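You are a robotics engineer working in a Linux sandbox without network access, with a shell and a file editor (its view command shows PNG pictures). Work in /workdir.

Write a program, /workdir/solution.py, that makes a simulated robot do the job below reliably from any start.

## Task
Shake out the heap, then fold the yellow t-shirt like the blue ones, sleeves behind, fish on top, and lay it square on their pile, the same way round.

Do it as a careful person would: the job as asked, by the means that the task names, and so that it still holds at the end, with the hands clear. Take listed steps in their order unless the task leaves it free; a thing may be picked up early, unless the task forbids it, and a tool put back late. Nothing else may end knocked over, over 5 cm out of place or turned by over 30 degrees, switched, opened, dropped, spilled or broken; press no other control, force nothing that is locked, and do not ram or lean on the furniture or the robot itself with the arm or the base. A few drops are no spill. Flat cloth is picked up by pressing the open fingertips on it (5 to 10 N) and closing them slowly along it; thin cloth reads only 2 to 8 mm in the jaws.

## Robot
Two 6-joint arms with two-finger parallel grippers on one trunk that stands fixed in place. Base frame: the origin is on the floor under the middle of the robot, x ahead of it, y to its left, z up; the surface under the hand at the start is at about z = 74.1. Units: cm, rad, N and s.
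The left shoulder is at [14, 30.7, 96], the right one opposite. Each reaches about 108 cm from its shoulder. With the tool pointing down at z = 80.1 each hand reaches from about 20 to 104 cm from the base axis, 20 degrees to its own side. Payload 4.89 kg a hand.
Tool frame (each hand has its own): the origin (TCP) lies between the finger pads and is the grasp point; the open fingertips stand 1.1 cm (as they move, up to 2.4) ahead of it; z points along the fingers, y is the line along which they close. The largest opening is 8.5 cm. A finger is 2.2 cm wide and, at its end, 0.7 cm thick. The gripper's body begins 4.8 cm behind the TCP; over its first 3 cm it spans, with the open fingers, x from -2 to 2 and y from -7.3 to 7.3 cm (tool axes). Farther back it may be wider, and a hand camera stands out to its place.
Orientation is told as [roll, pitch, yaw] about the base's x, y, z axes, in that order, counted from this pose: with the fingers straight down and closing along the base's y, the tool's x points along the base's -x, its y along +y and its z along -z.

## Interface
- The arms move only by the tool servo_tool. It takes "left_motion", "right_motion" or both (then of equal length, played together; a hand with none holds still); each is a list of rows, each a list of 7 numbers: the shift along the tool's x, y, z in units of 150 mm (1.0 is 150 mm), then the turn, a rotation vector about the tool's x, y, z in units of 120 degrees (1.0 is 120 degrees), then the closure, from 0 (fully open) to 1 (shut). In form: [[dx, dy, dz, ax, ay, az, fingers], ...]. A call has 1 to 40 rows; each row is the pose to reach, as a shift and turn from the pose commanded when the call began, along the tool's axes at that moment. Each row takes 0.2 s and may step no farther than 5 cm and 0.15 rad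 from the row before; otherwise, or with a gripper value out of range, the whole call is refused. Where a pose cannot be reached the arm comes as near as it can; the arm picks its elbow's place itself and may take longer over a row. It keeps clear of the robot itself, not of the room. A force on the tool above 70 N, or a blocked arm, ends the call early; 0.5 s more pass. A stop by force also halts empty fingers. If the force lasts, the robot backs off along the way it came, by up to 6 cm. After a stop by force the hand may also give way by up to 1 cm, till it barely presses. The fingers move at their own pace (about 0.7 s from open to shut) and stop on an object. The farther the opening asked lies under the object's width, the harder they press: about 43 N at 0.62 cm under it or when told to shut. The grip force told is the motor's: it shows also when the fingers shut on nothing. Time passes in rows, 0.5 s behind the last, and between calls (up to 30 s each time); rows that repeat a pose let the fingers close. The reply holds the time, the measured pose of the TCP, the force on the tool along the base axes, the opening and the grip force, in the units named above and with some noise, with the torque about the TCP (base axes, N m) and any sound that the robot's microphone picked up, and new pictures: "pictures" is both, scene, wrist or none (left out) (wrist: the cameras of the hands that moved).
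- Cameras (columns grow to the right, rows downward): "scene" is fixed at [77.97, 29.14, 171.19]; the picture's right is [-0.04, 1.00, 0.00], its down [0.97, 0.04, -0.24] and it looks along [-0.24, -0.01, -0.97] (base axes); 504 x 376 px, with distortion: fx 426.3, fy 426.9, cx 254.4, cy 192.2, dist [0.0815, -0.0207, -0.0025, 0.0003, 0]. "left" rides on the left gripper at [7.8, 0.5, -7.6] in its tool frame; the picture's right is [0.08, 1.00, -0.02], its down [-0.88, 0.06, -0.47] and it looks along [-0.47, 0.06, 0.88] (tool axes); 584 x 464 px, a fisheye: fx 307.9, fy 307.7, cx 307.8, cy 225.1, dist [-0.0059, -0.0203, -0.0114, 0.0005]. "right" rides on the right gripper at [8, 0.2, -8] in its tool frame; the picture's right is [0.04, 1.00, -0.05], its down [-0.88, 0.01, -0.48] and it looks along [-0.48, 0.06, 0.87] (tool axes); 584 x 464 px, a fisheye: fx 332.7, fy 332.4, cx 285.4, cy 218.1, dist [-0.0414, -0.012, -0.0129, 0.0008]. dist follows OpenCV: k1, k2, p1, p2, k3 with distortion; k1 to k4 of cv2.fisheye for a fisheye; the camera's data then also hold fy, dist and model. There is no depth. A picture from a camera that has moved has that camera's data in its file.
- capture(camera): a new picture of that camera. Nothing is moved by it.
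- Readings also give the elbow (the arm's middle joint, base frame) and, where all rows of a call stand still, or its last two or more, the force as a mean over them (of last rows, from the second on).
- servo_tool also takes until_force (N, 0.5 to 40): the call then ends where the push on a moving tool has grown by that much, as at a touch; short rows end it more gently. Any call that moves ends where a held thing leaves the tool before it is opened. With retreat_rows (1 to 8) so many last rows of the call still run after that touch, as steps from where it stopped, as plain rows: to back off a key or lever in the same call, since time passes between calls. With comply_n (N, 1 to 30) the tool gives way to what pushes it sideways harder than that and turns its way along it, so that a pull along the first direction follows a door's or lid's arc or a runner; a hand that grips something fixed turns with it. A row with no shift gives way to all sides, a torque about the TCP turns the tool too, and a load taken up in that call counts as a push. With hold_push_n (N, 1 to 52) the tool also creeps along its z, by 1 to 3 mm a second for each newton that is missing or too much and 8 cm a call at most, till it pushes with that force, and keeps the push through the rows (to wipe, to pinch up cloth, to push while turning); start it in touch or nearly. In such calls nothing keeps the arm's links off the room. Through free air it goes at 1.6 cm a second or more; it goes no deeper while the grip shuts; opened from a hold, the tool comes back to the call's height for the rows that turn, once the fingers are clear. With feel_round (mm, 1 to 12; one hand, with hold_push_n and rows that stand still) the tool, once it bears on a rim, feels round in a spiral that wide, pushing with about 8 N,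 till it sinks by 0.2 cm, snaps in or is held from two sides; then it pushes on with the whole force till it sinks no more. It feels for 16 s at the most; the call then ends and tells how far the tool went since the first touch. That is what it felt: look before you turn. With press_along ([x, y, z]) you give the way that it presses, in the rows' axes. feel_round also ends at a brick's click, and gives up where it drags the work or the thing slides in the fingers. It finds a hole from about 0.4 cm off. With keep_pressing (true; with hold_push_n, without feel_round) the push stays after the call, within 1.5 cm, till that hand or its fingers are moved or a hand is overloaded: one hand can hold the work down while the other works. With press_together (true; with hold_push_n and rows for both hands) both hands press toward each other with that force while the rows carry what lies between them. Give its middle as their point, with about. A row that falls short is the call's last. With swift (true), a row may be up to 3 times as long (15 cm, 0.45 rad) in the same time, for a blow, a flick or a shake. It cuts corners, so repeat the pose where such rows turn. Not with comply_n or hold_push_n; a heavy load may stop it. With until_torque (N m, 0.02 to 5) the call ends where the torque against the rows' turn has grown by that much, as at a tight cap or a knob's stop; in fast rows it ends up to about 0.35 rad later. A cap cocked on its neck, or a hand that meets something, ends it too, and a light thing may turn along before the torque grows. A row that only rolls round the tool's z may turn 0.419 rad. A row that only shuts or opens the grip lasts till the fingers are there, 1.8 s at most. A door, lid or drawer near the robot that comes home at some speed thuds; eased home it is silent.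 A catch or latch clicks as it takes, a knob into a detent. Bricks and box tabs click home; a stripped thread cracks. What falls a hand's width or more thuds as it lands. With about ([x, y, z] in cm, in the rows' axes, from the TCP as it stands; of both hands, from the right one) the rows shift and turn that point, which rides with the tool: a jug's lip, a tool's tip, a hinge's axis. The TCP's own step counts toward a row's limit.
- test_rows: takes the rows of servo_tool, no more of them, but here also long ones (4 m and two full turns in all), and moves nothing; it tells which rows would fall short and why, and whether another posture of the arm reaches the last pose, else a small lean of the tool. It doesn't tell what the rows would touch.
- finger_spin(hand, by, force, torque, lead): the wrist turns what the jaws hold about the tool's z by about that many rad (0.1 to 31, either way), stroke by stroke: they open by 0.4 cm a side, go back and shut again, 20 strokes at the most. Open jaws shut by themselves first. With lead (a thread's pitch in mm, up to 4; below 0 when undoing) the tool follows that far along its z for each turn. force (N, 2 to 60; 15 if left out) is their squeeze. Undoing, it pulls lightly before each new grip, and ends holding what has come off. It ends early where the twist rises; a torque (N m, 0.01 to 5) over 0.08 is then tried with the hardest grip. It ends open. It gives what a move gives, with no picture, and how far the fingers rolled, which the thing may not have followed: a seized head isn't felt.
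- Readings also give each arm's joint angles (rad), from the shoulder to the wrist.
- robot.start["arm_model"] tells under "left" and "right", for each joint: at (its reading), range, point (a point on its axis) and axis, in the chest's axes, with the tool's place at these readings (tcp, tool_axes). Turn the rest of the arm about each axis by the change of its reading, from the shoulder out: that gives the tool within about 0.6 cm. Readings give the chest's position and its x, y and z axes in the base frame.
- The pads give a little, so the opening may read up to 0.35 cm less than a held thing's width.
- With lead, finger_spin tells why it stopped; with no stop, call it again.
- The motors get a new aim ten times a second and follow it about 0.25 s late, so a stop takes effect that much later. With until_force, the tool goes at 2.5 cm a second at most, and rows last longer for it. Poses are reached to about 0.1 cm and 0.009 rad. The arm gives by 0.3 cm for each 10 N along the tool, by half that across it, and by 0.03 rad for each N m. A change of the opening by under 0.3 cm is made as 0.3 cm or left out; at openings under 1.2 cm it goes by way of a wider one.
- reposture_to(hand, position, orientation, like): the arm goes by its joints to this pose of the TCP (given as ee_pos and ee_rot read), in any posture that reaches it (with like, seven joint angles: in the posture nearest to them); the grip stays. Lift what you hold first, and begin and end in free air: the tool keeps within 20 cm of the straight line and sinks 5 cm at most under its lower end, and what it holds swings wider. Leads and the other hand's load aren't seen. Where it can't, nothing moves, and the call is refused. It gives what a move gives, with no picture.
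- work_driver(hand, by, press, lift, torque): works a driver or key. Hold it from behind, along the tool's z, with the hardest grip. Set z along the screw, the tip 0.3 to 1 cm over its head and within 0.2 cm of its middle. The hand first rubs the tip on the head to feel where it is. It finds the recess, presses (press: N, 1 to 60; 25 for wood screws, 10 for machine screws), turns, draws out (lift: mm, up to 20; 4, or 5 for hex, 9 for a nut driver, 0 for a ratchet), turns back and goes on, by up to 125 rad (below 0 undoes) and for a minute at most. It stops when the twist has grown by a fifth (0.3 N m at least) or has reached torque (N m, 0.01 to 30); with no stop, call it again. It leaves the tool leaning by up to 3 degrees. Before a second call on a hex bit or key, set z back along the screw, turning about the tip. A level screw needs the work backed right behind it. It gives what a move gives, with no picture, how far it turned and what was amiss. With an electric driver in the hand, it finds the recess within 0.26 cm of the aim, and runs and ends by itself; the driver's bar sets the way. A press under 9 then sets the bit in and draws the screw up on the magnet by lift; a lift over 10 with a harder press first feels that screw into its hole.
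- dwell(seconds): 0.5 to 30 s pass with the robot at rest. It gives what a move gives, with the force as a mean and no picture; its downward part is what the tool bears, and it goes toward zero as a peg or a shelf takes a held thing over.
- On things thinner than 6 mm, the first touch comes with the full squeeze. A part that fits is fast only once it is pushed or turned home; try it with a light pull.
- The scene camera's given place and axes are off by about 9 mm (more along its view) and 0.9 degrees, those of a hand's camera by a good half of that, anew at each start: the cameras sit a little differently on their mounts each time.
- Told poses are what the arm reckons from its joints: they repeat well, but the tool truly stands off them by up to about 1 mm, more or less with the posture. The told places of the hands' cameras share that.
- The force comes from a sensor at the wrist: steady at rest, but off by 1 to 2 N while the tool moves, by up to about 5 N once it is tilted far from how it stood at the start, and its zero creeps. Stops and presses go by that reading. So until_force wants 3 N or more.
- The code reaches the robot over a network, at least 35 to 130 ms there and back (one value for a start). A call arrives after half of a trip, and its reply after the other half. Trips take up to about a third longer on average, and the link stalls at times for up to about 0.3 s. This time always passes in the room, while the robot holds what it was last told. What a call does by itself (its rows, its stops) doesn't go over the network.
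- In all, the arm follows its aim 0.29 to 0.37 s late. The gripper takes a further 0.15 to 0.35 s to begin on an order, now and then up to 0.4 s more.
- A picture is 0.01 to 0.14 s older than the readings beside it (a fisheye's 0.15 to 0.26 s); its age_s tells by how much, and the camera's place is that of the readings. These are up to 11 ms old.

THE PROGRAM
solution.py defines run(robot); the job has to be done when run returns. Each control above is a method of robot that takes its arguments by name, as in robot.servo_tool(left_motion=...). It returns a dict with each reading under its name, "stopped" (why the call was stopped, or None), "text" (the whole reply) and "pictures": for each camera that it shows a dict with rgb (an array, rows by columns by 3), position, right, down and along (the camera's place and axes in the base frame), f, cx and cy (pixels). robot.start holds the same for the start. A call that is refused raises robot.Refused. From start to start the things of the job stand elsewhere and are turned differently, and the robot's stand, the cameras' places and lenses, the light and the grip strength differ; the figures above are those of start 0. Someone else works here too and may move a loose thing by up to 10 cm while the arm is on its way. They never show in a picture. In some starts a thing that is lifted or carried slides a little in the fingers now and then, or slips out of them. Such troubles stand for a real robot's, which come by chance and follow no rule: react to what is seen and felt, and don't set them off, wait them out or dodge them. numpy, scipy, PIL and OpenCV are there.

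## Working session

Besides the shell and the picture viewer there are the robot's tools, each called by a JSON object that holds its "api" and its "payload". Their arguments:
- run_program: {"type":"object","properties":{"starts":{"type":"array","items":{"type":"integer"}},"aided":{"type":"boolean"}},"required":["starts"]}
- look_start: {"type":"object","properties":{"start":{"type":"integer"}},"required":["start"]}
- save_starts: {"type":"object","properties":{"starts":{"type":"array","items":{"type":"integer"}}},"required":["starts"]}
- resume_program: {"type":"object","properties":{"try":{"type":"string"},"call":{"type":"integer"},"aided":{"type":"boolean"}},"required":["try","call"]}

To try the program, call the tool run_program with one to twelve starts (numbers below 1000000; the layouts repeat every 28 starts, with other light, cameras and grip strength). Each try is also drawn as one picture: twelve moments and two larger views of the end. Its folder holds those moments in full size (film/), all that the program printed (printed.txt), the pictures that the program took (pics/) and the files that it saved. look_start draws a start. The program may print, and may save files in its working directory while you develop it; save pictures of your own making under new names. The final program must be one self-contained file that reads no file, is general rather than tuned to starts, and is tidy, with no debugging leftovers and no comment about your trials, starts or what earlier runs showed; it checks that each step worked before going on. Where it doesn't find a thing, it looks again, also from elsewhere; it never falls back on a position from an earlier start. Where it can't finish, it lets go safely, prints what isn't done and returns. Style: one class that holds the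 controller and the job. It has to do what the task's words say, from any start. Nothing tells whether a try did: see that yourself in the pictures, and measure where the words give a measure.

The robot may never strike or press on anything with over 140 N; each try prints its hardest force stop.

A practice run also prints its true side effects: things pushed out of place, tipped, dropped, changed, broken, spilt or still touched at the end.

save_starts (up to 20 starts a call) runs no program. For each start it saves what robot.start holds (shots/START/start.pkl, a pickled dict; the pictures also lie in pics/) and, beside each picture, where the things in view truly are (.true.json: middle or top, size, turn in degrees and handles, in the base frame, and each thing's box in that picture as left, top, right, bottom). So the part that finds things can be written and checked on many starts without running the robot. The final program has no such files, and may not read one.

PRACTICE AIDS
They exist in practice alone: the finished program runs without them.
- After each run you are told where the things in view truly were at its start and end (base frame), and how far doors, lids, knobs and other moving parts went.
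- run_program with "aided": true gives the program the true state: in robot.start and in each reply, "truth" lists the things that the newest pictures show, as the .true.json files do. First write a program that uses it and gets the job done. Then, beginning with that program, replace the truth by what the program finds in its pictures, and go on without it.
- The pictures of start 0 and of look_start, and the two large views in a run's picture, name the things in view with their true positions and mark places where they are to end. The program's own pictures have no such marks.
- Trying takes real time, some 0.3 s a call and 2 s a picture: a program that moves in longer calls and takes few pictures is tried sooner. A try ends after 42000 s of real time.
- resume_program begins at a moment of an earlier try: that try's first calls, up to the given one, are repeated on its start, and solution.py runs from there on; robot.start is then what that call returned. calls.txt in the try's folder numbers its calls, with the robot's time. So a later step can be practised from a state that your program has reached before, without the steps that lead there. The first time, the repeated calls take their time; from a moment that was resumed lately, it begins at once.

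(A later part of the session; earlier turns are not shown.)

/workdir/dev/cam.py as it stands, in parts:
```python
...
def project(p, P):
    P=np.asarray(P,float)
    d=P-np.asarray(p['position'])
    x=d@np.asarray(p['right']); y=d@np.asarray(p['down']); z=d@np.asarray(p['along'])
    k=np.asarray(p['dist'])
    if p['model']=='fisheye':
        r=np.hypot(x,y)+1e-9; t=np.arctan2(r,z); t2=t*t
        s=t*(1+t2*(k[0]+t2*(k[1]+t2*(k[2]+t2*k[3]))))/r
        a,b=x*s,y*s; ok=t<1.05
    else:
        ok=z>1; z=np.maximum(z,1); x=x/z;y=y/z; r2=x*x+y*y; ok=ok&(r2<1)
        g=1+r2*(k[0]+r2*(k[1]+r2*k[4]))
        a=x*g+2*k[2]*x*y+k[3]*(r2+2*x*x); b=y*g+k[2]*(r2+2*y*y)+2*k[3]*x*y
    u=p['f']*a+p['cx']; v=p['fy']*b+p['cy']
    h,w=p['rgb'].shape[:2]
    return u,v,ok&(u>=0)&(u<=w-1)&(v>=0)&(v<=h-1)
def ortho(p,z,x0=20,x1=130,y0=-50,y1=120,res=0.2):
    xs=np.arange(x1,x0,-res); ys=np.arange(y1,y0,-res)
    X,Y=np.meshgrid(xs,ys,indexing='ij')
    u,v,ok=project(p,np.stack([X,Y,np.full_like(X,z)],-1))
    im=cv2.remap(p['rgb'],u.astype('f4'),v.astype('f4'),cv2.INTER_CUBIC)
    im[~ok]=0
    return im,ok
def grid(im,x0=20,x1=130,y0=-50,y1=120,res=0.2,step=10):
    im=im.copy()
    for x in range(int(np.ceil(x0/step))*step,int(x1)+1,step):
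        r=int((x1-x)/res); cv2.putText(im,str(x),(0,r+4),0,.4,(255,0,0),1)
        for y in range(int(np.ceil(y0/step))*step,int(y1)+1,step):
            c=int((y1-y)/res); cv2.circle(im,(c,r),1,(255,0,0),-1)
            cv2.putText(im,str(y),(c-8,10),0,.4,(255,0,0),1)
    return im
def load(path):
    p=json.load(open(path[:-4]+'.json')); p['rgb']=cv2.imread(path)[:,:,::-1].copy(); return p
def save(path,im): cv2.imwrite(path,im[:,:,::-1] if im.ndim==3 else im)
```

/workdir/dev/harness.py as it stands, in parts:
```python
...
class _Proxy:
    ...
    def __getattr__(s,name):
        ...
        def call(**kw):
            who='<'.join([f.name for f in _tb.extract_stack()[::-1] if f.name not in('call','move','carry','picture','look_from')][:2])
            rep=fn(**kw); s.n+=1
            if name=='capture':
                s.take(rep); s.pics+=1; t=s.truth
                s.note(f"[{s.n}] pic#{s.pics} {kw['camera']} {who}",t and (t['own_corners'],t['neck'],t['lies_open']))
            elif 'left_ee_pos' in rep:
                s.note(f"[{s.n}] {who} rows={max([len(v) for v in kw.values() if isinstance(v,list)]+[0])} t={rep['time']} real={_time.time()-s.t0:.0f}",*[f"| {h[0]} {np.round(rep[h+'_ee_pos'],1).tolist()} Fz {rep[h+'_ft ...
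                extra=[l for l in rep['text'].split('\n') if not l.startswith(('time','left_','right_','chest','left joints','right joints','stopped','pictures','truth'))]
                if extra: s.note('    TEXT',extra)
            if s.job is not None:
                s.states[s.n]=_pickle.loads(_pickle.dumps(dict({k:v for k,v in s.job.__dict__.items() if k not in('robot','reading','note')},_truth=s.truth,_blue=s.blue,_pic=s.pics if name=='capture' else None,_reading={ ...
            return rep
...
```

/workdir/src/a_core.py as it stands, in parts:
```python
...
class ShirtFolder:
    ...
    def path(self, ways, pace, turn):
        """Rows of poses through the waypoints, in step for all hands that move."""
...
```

```bash
cd /workdir && cut -c1-260 runs/008_start8/log.txt
```

```text
[1] survey<dev rows=7 t=2.1 real=2 | l [63.0, 42.0, 116.0] Fz -1.2 gap 8.52 | r [60.9, -4.0, 116.0] Fz -1.6 gap 8.52 
[2] pic#1 left survey<dev ([[81.7, 25.0, 73.8], [76.2, 26.7, 73.7], [73.5, 37.0, 73.7], [81.1, 19.4, 74.2]], [65.5, 28.8, 73.7], 0.2)
[3] pic#2 right survey<dev ([[81.7, 25.0, 73.8], [76.2, 26.7, 73.7], [73.5, 37.0, 73.7], [81.1, 19.4, 74.2]], [65.5, 28.8, 73.7], 0.2)
[4] survey<dev rows=11 t=5.6 real=10 | r [48.0, -50.0, 105.9] Fz -0.6 gap 8.52 
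[5] touch_table<survey rows=10 t=8.3 real=12 | l [64.2, 52.9, 79.5] Fz 0.0 gap 4.2 
[6] touch_table<survey rows=40 t=14.3 real=15 | l [64.2, 53.0, 75.9] Fz 0.7 gap 4.23 STOP stopped in row 27 (left hand): the force on the tool changed by as much as was asked; the commanded pose now lies on the row's line, as far along as the tool got
[7] touch_table<survey rows=5 t=16.0 real=19 | l [64.2, 52.9, 95.8] Fz -0.4 gap 4.2 
[8] calibrate<survey rows=15 t=20.1 real=22 | l [68.3, -4.2, 109.7] Fz -1.0 gap 8.52 
[9] pic#3 left calibrate<survey ([[81.7, 25.0, 73.8], [76.2, 26.7, 73.7], [73.5, 37.0, 73.7], [81.1, 19.4, 74.2]], [65.5, 28.8, 73.7], 0.2)
[10] calibrate<survey rows=14 t=23.6 real=27 | l [65.4, -7.1, 103.6] Fz 0.1 gap 8.52 
[11] pic#4 left calibrate<survey ([[81.7, 25.0, 73.8], [76.2, 26.7, 73.7], [73.5, 37.0, 73.7], [81.1, 19.4, 74.2]], [65.5, 28.8, 73.7], 0.2)
[12] calibrate<survey rows=5 t=25.4 real=30 | l [64.6, -7.3, 90.6] Fz 0.5 gap 8.52 
[13] pic#5 left calibrate<survey ([[81.7, 25.0, 73.8], [76.2, 26.7, 73.7], [73.5, 37.0, 73.7], [81.1, 19.4, 74.2]], [65.5, 28.8, 73.7], 0.2)
[14] calibrate<survey rows=14 t=29.3 real=33 | l [67.7, -4.1, 90.7] Fz -0.8 gap 8.52 
[15] pic#6 left calibrate<survey ([[81.7, 25.0, 73.8], [76.2, 26.7, 73.7], [73.5, 37.0, 73.7], [81.1, 19.4, 74.2]], [65.5, 28.8, 73.7], 0.2)
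[16] calibrate<survey rows=14 t=32.9 real=37 | l [65.1, -1.1, 90.6] Fz -0.2 gap 8.52 
[17] pic#7 left calibrate<survey ([[81.7, 25.0, 73.8], [76.2, 26.7, 73.7], [73.5, 37.0, 73.7], [81.1, 19.4, 74.2]], [65.5, 28.8, 73.7], 0.2)
[18] calibrate<survey rows=5 t=34.7 real=40 | l [65.2, -0.3, 103.7] Fz -0.1 gap 8.52 
[19] pic#8 left calibrate<survey ([[81.7, 25.0, 73.8], [76.2, 26.7, 73.7], [73.5, 37.0, 73.7], [81.1, 19.4, 74.2]], [65.5, 28.8, 73.7], 0.2)
calib 6 [ 6.4970e+01 -3.7540e+00  7.6155e+01  3.9400e-01  1.4300e-01  9.1000e-02
 -5.0000e-03  8.0000e-03 -0.0000e+00] [ 0.22  0.22 -0.1  -0.39  0.01  0.07 -0.22  0.09  0.2  -0.04 -0.05 -0.06
  0.52  0.19  0.12 -0.33  0.52 -0.03]
[20] locate_pile<survey rows=14 t=38.3 real=43 | l [68.2, -3.2, 109.6] Fz -1.2 gap 8.52 
[21] pic#9 left locate_pile<survey ([[81.7, 25.0, 73.8], [76.2, 26.7, 73.7], [73.5, 37.0, 73.7], [81.1, 19.4, 74.2]], [65.5, 28.8, 73.7], 0.2)
pile {'centre': array([66.87102509, -2.55719948]), 'along': array([0.97014246, 0.24253577]), 'height': np.float64(2.537507948935982), 'length': np.float64(21.925221408506403), 'width': np.float64(18.238679553107083), 'fish': array([65.01476745, -3.79827475])}
table 73.61759903275829 blue {'name': 'folded blue t-shirt', 'centre': [67.0, -2.4, 76.7], 'size': [18.9, 22.9, 2.1], 'yaw': -76.0, 'tilt': 0, 'foot_top_z': [75.7, 77.8]} ahead [ 0.9981348  -0.06104854] [ 40.52356803 -44.10155188]
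[22] find_cloth<dev rows=10 t=41.1 real=47 | l [76.0, 29.0, 117.6] Fz -1.0 gap 8.52 | r [48.0, -50.0, 105.6] Fz 0.1 gap 8.52 
[23] pic#10 left find_cloth<dev ([[81.7, 25.0, 73.8], [76.2, 26.7, 73.7], [73.5, 37.0, 73.7], [81.1, 19.4, 74.2]], [65.5, 28.8, 73.7], 0.2)
[24] dev<run rows=11 t=44.8 real=50 | l [73.8, 27.4, 91.9] Fz -0.4 gap 5.47 | r [61.0, -10.7, 108.5] Fz -0.4 gap 8.52 
[25] dev<run rows=9 t=48.0 real=97 | l [73.8, 27.5, 83.8] Fz -0.1 gap 0.44 
[26] hang_by_two_ends<dev rows=13 t=51.5 real=147 | l [68.4, 18.2, 139.6] Fz 2.6 gap 0.44 | r [61.3, -4.6, 108.6] Fz -0.2 gap 8.52 
[27] pic#11 right take_lowest<hang_by_two_ends ([[73.4, 14.3, 119.4], [69.7, 24.2, 112.0], [65.4, 17.0, 106.4], [76.5, 20.1, 119.2]], [70.3, 18.5, 114.3], 0.13)
[28] take_lowest<hang_by_two_ends rows=4 t=53.1 real=169 | r [51.1, 1.6, 111.0] Fz 0.7 gap 8.52 
[29] pic#12 right take_lowest<hang_by_two_ends ([[73.4, 13.8, 119.5], [69.7, 23.3, 111.8], [65.1, 16.1, 106.3], [76.5, 19.7, 119.1]], [70.3, 17.8, 114.3], 0.13)
[30] take_lowest<hang_by_two_ends rows=3 t=54.5 real=187 | r [45.3, 12.0, 111.2] Fz 3.0 gap 8.52 
[31] pic#13 right take_lowest<hang_by_two_ends ([[73.3, 13.7, 119.5], [69.5, 23.1, 111.8], [64.8, 16.0, 106.4], [76.4, 19.6, 119.1]], [70.1, 17.7, 114.3], 0.13)
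tip right [ 64.5  14.7 108.7] -0.023173480036926705
[32] take_lowest<hang_by_two_ends rows=8 t=57.2 real=220 | r [64.8, 14.9, 108.7] Fz 1.5 gap 7.28 
[33] set_jaws<take_lowest rows=1 t=62.9 real=303 | r [64.8, 14.9, 108.6] Fz 1.9 gap 0.27 
[34] hang_by_two_ends<dev rows=5 t=64.6 real=336 | l [69.4, 34.3, 127.6] Fz 1.4 gap 0.41 | r [63.3, 13.6, 129.6] Fz 0.7 gap 0.27 
[35] set_jaws<hang_by_two_ends rows=1 t=66.5 real=370 | l [69.4, 34.3, 127.6] Fz 2.4 gap 8.52 
[36] hang_by_two_ends<dev rows=16 t=70.4 real=429 | l [79.7, 39.6, 102.6] Fz -1.3 gap 8.52 | r [67.0, 17.0, 143.6] Fz 0.3 gap 0.32 
[37] pic#14 left take_lowest<hang_by_two_ends ([[64.3, 16.9, 98.5], [59.9, 21.8, 115.7], [67.6, 17.4, 140.5], [67.8, 17.3, 100.3]], [74.2, 17.6, 122.8], 0.11)
[38] take_lowest<hang_by_two_ends rows=3 t=72.0 real=453 | l [69.4, 42.4, 101.4] Fz -0.1 gap 8.52 
[39] pic#15 left take_lowest<hang_by_two_ends ([[64.8, 18.0, 98.4], [60.1, 22.3, 115.6], [67.5, 17.5, 140.4], [68.4, 18.4, 100.2]], [74.3, 18.1, 122.8], 0.11)
[40] take_lowest<hang_by_two_ends rows=3 t=73.4 real=475 | l [58.9, 40.4, 101.5] Fz 1.3 gap 8.52 
[41] pic#16 left take_lowest<hang_by_two_ends ([[64.4, 17.8, 98.4], [59.9, 22.3, 115.7], [67.6, 17.4, 140.4], [67.9, 18.2, 100.2]], [74.3, 18.1, 122.8], 0.11)
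tip left [ 64.5  18.4 100.1] -0.3692016368763671
[42] take_lowest<hang_by_two_ends rows=8 t=75.9 real=507 | l [64.8, 18.2, 100.1] Fz 4.4 gap 7.21 
[43] set_jaws<take_lowest rows=1 t=78.8 real=553 | l [64.8, 18.2, 100.1] Fz 3.7 gap 0.24 
span 43.54039388889356
[44] lay_away<dev rows=11 t=82.6 real=619 | l [60.8, 60.0, 119.6] Fz -0.1 gap 0.24 | r [58.1, 14.1, 119.7] Fz -0.5 gap 0.27 
[45] shake<lay_away rows=6 t=85.7 real=665 | l [60.8, 60.0, 119.6] Fz -0.3 gap 0.24 | r [58.2, 14.1, 119.6] Fz -1.2 gap 0.27 
[46] lay_away<dev rows=17 t=90.8 real=742 | l [83.8, 58.4, 77.7] Fz 0.4 gap 0.24 | r [81.1, 12.5, 77.6] Fz 0.0 gap 0.27 
[47] let_go<lay_away rows=8 t=93.3 real=772 | l [86.0, 60.5, 89.7] Fz -0.1 gap 5.0 | r [80.9, 9.5, 89.6] Fz -0.7 gap 5.03 
[48] find_cloth<dev rows=18 t=98.5 real=776 | l [70.6, 36.2, 117.5] Fz -1.1 gap 8.31 | r [48.1, -50.0, 106.0] Fz -0.1 gap 8.36 
[49] pic#17 left find_cloth<dev ([[83.2, 60.8, 73.8], [61.6, 39.1, 75.1], [80.5, 9.6, 74.5], [58.5, 52.0, 74.5]], [61.9, 26.2, 73.8], 0.62)
LAY 0 depths [36. 16. 37. 12.] 17.0 area 862.8400000000001 fish 0.0
sh [array([58.90318871, 36.29645982]), array([68.89426472, 18.16114505])]
poses {'left': array([59.78, 36.78, 75.94, -1.07,  0.  , -0.  ,  0.53]), 'right': array([69.77, 18.64, 75.94,  2.07, -0.  ,  0.  ,  0.53])}
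[50] pinch<dev rows=19 t=103.2 real=780 | l [59.8, 36.8, 84.9] Fz 0.2 gap 4.0 | r [70.0, 18.5, 84.6] Fz -0.6 gap 4.0 
[51] pinch<dev rows=13 t=107.2 real=838 | l [59.9, 36.7, 78.6] Fz -0.4 gap 0.27 | r [69.8, 18.7, 78.6] Fz -1.3 gap 0.36 
[52] dev<run rows=12 t=110.4 real=891 | l [79.2, 38.4, 125.6] Fz 0.3 gap 0.27 | r [73.8, 18.4, 125.6] Fz -0.9 gap 0.36 
[53] shake<dev rows=6 t=112.9 real=924 | l [79.3, 38.4, 125.4] Fz -0.4 gap 0.27 | r [73.9, 18.4, 125.6] Fz -0.4 gap 0.36 
[54] dev<run rows=18 t=117.2 real=985 | l [52.0, 45.4, 76.7] Fz 0.4 gap 0.27 | r [46.6, 25.8, 76.8] Fz 0.4 gap 0.36 
[55] let_go<dev rows=8 t=119.5 real=1006 | l [49.2, 46.2, 88.7] Fz 0.4 gap 3.49 | r [43.7, 26.6, 88.7] Fz -0.5 gap 3.55 
[56] find_cloth<dev rows=20 t=124.3 real=1010 | l [70.8, 30.4, 117.6] Fz -1.2 gap 8.52 | r [48.0, -50.0, 105.8] Fz -1.0 gap 8.52 
[57] pic#18 left find_cloth<dev ([[90.3, 43.5, 73.9], [82.9, 12.9, 74.8], [50.2, 12.3, 73.7], [60.1, 47.6, 74.4]], [45.6, 36.6, 73.8], 0.9)
FINAL 1279.4800000000002 0.0
```

```bash
cd /workdir && for n in 0 2 3 4 6 8 10 12 15 18 21 27; do echo == $n; grep -E "^(calib|pile|table|span|LAY|FINAL|FAIL|sh|hem)" -A0 runs/008_start$n/log.txt | cut -c1-330; done
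```

```text
== 0
calib 6 [ 6.9308e+01  4.6880e+00  7.7646e+01  1.5400e-01 -1.0100e-01  3.1000e-02
--
pile {'centre': array([71.42032623,  5.53045368]), 'along': array([1., 0.]), 'height': np.float64(3.5502141281031783), 'length': np.float64(21.99999999999993), 'width': np.float64(18.19999999999994), 'fish': array([69.31554545,  4.69726211])}
table 74.09600153537255 blue {'name': 'folded blue t-shirt', 'centre': [71.6, 5.4, 77.2], 'size': [18.9, 22.9, 2.1], 'yaw': -90.0, 'tilt': 0, 'foot_top_z': [76.2, 78.3]} ahead [0.99996192 0.00872654] [ 43.83199346 -41.68984519]
--
span 37.79736763320959
--
LAY 0 depths [35. 17. 34. 14.] 32.0 area 730.8800000000001 fish 0.0
FAIL kind
== 2
calib 6 [ 5.9903e+01 -2.0089e+01  7.7443e+01 -2.9000e-01 -2.5500e-01 -5.0000e-02
--
pile {'centre': array([ 62.31150818, -20.15947342]), 'along': array([ 0.91914506, -0.39391922]), 'height': np.float64(3.4383278533392314), 'length': np.float64(22.558445667529654), 'width': np.float64(18.776819575586963), 'fish': array([ 60.00390448, -20.05515732])}
table 74.00458886409615 blue {'name': 'folded blue t-shirt', 'centre': [62.3, -20.4, 77.1], 'size': [18.9, 22.9, 2.1], 'yaw': -114.0, 'tilt': 0, 'foot_top_z': [76.1, 78.2]} ahead [ 0.9799247  -0.19936793] [ 32.99869488 -47.50498108]
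--
span 43.672594381373784
--
LAY 0 depths [18. 37.  9. 39.] 17.0 area 966.9600000000002 fish 26.92
sh [array([58.35348535, 18.48669051]), array([67.55348535, -0.31330949])]
--
FINAL 1355.8800000000003 25.2
== 3
calib 6 [ 6.0587e+01  1.0520e+01  7.5516e+01  8.1000e-02 -2.3600e-01  2.2000e-02
--
pile {'centre': array([62.9228363 , 10.64693451]), 'along': array([ 0.94868362, -0.3162268 ]), 'height': np.float64(2.315688520644116), 'length': np.float64(22.19919475164739), 'width': np.float64(18.467697945402474), 'fish': array([60.59982949, 10.52246988])}
table 73.20038027526196 blue {'name': 'folded blue t-shirt', 'centre': [63.0, 10.6, 76.3], 'size': [18.9, 22.9, 2.1], 'yaw': -108.0, 'tilt': 0, 'foot_top_z': [75.3, 77.4]} ahead [0.99756405 0.06975647] [ 45.49199009 -39.23845104]
--
span 46.31920659942265
--
LAY 0 depths [39. 24. 35.  8.] 14.0 area 1021.0000000000002 fish 0.0
sh [array([49.31305028, 49.80612368]), array([62.37925499, 33.36354802])]
--
FINAL 412.2800000000001 7.48
== 4
calib 6 [ 6.8261e+01 -2.4130e+00  7.8127e+01 -2.1000e-02  5.8400e-01 -3.1000e-02
--
pile {'centre': array([70.40929413, -1.4984169 ]), 'along': array([0.99963497, 0.02701726]), 'height': np.float64(3.572084191290301), 'length': np.float64(21.997373453935765), 'width': np.float64(18.366266138131703), 'fish': array([68.31251418, -2.44766391])}
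table 74.55458886409616 blue {'name': 'folded blue t-shirt', 'centre': [70.6, -1.6, 77.7], 'size': [18.9, 22.9, 2.1], 'yaw': -88.0, 'tilt': 0, 'foot_top_z': [76.6, 78.7]} ahead [0.99862953 0.05233596] [ 45.90167333 -39.90779376]
--
span 45.59663474424402
--
LAY 0 depths [23. 37.  5. 38.] 15.0 area 1113.3600000000001 fish 29.48
sh [array([51.0123713 , 30.72266657]), array([66.36824047, 16.449263  ])]
--
FINAL 1224.2000000000003 28.32
== 6
calib 6 [ 6.1423e+01  3.5600e+00  7.8420e+01 -2.6000e-01 -5.3800e-01 -4.8000e-02
--
pile {'centre': array([63.76765442,  3.74303055]), 'along': array([ 0.96761735, -0.25242161]), 'height': np.float64(3.635647783709828), 'length': np.float64(22.078503137490905), 'width': np.float64(18.325830042802483), 'fish': array([61.4927495 ,  3.55078622])}
table 74.78458886409615 blue {'name': 'folded blue t-shirt', 'centre': [63.9, 3.6, 77.9], 'size': [18.9, 22.9, 2.1], 'yaw': -105.0, 'tilt': 0, 'foot_top_z': [76.9, 78.9]} ahead [ 0.9981348  -0.06104854] [ 40.52242388 -44.12025865]
--
span 36.397270502058255
--
LAY 0 depths [36. 18. 24. 14.] 34.0 area 731.6800000000002 fish 1.12
FAIL kind
== 8
calib 6 [ 6.4970e+01 -3.7540e+00  7.6155e+01  3.9400e-01  1.4300e-01  9.1000e-02
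--
pile {'centre': array([66.87102509, -2.55719948]), 'along': array([0.97014246, 0.24253577]), 'height': np.float64(2.537507948935982), 'length': np.float64(21.925221408506403), 'width': np.float64(18.238679553107083), 'fish': array([65.01476745, -3.79827475])}
table 73.61759903275829 blue {'name': 'folded blue t-shirt', 'centre': [67.0, -2.4, 76.7], 'size': [18.9, 22.9, 2.1], 'yaw': -76.0, 'tilt': 0, 'foot_top_z': [75.7, 77.8]} ahead [ 0.9981348  -0.06104854] [ 40.52356803 -44.10155188]
--
span 43.54039388889356
--
LAY 0 depths [36. 16. 37. 12.] 17.0 area 862.8400000000001 fish 0.0
sh [array([58.90318871, 36.29645982]), array([68.89426472, 18.16114505])]
--
FINAL 1279.4800000000002 0.0
== 10
calib 6 [ 6.5991e+01 -1.6770e+00  7.6872e+01  1.6900e-01 -2.0200e-01  3.6000e-02
--
pile {'centre': array([68.2162323 , -2.27248383]), 'along': array([ 0.79543205, -0.60604278]), 'height': np.float64(3.741769186216942), 'length': np.float64(22.135730236237087), 'width': np.float64(18.19644783253242), 'fish': array([66.04028   , -1.62774054])}
table 73.13038027526197 blue {'name': 'folded blue t-shirt', 'centre': [68.3, -2.5, 76.2], 'size': [18.9, 22.9, 2.1], 'yaw': -127.0, 'tilt': 0, 'foot_top_z': [75.2, 77.3]} ahead [ 0.96592583 -0.25881905] [ 27.73494383 -47.83118115]
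--
span 42.309598201826496
--
LAY 0 depths [27. 46. 14. 36.] 18.0 area 877.3600000000001 fish 0.0
sh [array([81.78656176, 52.99509355]), array([65.38809908, 40.19509355])]
--
FINAL 1308.0800000000002 0.0
== 12
calib 6 [ 5.7040e+01  8.9120e+00  7.8004e+01 -2.0200e-01 -5.6200e-01 -1.2000e-02
--
pile {'centre': array([59.30793762,  8.97017956]), 'along': array([ 0.9284774, -0.3713889]), 'height': np.float64(4.213717029698245), 'length': np.float64(21.874920555626097), 'width': np.float64(18.309554172679213), 'fish': array([57.06885545,  8.93111488])}
table 73.79038027526197 blue {'name': 'folded blue t-shirt', 'centre': [59.4, 8.7, 76.9], 'size': [18.9, 22.9, 2.1], 'yaw': -112.0, 'tilt': 0, 'foot_top_z': [75.8, 77.9]} ahead [0.99965732 0.02617695] [ 42.97884526 -41.02193672]
--
span 42.732027801170396
--
LAY 0 depths [39. 17. 38. 14.] 19.0 area 886.9200000000002 fish 0.0
sh [array([55.57234045, 46.22162717]), array([68.44422454, 30.02162717])]
--
FINAL 1353.2800000000002 0.0
== 15
calib 6 [ 5.8204e+01 -3.1140e+00  7.7034e+01 -7.4800e-01  1.7800e-01 -1.4700e-01
--
pile {'centre': array([60.47460938, -2.49660683]), 'along': array([ 0.9979253 , -0.06438237]), 'height': np.float64(3.548916397076269), 'length': np.float64(22.372841233124383), 'width': np.float64(18.5742876579375), 'fish': array([58.22722609, -3.10521565])}
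table 73.48458886409615 blue {'name': 'folded blue t-shirt', 'centre': [60.6, -2.5, 76.6], 'size': [18.9, 22.9, 2.1], 'yaw': -94.0, 'tilt': 0, 'foot_top_z': [75.6, 77.6]} ahead [0.98162718 0.190809  ] [ 46.7358937  -34.08980059]
--
span 41.745338661939265
--
LAY 0 depths [37. 18. 38. 14.] 17.0 area 890.4800000000001 fish 0.44
sh [array([53.87447957, 52.62370901]), array([47.0436695 , 32.82370901])]
--
FINAL 1343.9600000000003 33.08
== 18
calib 6 [ 7.3966e+01 -2.9540e+00  7.7014e+01 -5.0000e-02 -1.7300e-01 -8.1000e-02
--
pile {'centre': array([75.56490326, -1.23820019]), 'along': array([0.88047092, 0.47410016]), 'height': np.float64(3.2584577720776053), 'length': np.float64(22.607787192870333), 'width': np.float64(18.814991528697593), 'fish': array([74.0465975 , -3.04575027])}
table 73.75600153537255 blue {'name': 'folded blue t-shirt', 'centre': [75.7, -1.3, 77.0], 'size': [18.9, 22.9, 2.1], 'yaw': -62.0, 'tilt': 0, 'foot_top_z': [75.9, 78.0]} ahead [ 0.9961947  -0.08715574] [ 41.61485561 -45.12502123]
--
span 42.61446820036594
--
LAY 0 depths [36. 26. 37. 34.] 25.0 area 531.2800000000001 fish 0.0
sh [array([72.74655128, 48.53019684]), array([75.21974922, 27.33739571])]
--
FINAL 938.8400000000001 0.0
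== 21
calib 6 [ 5.9661e+01  1.1652e+01  7.6073e+01 -3.2800e-01 -5.4300e-01 -6.4000e-02
--
pile {'centre': array([62.09008026, 11.49527073]), 'along': array([ 0.89442799, -0.447212  ]), 'height': np.float64(2.986661649726514), 'length': np.float64(22.36069173370639), 'width': np.float64(18.604079035321842), 'fish': array([59.73156069, 11.66069637])}
table 73.08600153537255 blue {'name': 'folded blue t-shirt', 'centre': [62.0, 11.3, 76.2], 'size': [18.9, 22.9, 2.1], 'yaw': -116.0, 'tilt': 0, 'foot_top_z': [75.2, 77.3]} ahead [ 0.9981348  -0.06104854] [ 40.52234934 -44.12147734]
--
span 37.85977680863953
--
LAY 0 depths [37. 37. 20. 20.] 37.0 area 510.4000000000001 fish 0.0
FAIL kind
== 27
calib 6 [ 5.6403e+01  1.3559e+01  7.8578e+01  3.8300e-01 -2.1900e-01  6.9000e-02
--
pile {'centre': array([58.69013596, 13.52803802]), 'along': array([ 0.94055384, -0.33964463]), 'height': np.float64(3.910886720641159), 'length': np.float64(21.846976206147225), 'width': np.float64(18.137015133370046), 'fish': array([56.45346012, 13.55182016])}
table 74.66759903275828 blue {'name': 'folded blue t-shirt', 'centre': [58.9, 13.4, 77.8], 'size': [18.9, 22.9, 2.1], 'yaw': -111.0, 'tilt': 0, 'foot_top_z': [76.8, 78.8]} ahead [0.98480775 0.17364818] [ 46.30889243 -34.8824547 ]
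--
FAIL hang
```

```bash
cd /workdir && cat > dev/lay.py <<'EOF'
# usage: lay.py out half which runs...   : ortho views of the find_cloth pictures (which: index list like -2,-1)
import sys,glob,pickle,re; sys.path.insert(0,'dev')
from cam import *
out=sys.argv[1]; h=float(sys.argv[2]); which=[int(i) for i in sys.argv[3].split(',')]; ims=[]; N=400
for r in sys.argv[4:]:
    log=open(r+'/log.txt').read(); S=pickle.load(open(r+'/states.pkl','rb'))
    calls=[(int(a),int(b)) for a,b in re.findall(r'\[(\d+)\] pic#(\d+) left find_cloth',log)]
    files=sorted(glob.glob(r+'/pics/*.png')); files=[f for f in files if not f.split('/')[-1].startswith('000')]
    for w in which:
        try: n,k=calls[w]
        except IndexError: ims.append(np.zeros((N,N,3),'u1')); continue
        st=S[n]; p=load(files[k-1]); t=st['_truth']; x,y=np.array(p['position'][:2])+[3,0]
        kw=dict(x0=x-h,x1=x+h,y0=y-h,y1=y+h,res=2*h/N); im=grid(ortho(p,st['table']+.7,**kw)[0],**kw)[:N,:N].copy()
        if t:
            for q,l in zip(t['own_corners']+[t['neck']],'hHSsN'):
                cv2.putText(im,l,(int((kw['y1']-q[1])/kw['res'])-4,int((kw['x1']-q[0])/kw['res'])+4),0,.45,(0,0,0),1)
        cv2.putText(im,r.split('/')[-1]+f' c{n} '+files[k-1].split('/')[-1][:3],(25,N-8),0,.5,(0,0,255),1); ims.append(im)
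n=min(4,len(ims))
while len(ims)%n: ims.append(ims[0]*0)
save(out,np.vstack([np.hstack(ims[i:i+n]) for i in range(0,len(ims),n)]))
EOF
ls runs/008_start8/pics | head -8; python3 dev/lay.py v/a.png 35 -2,-1 runs/008_start{2,3,4,8,10,12}; python3 dev/lay.py v/b.png 35 -2,-1 runs/008_start{15,18,0,6,21,27}
```

```text
000_left.json
000_left.png
000_right.json
000_right.png
000_scene.json
000_scene.png
002_left.json
002_left.png
```

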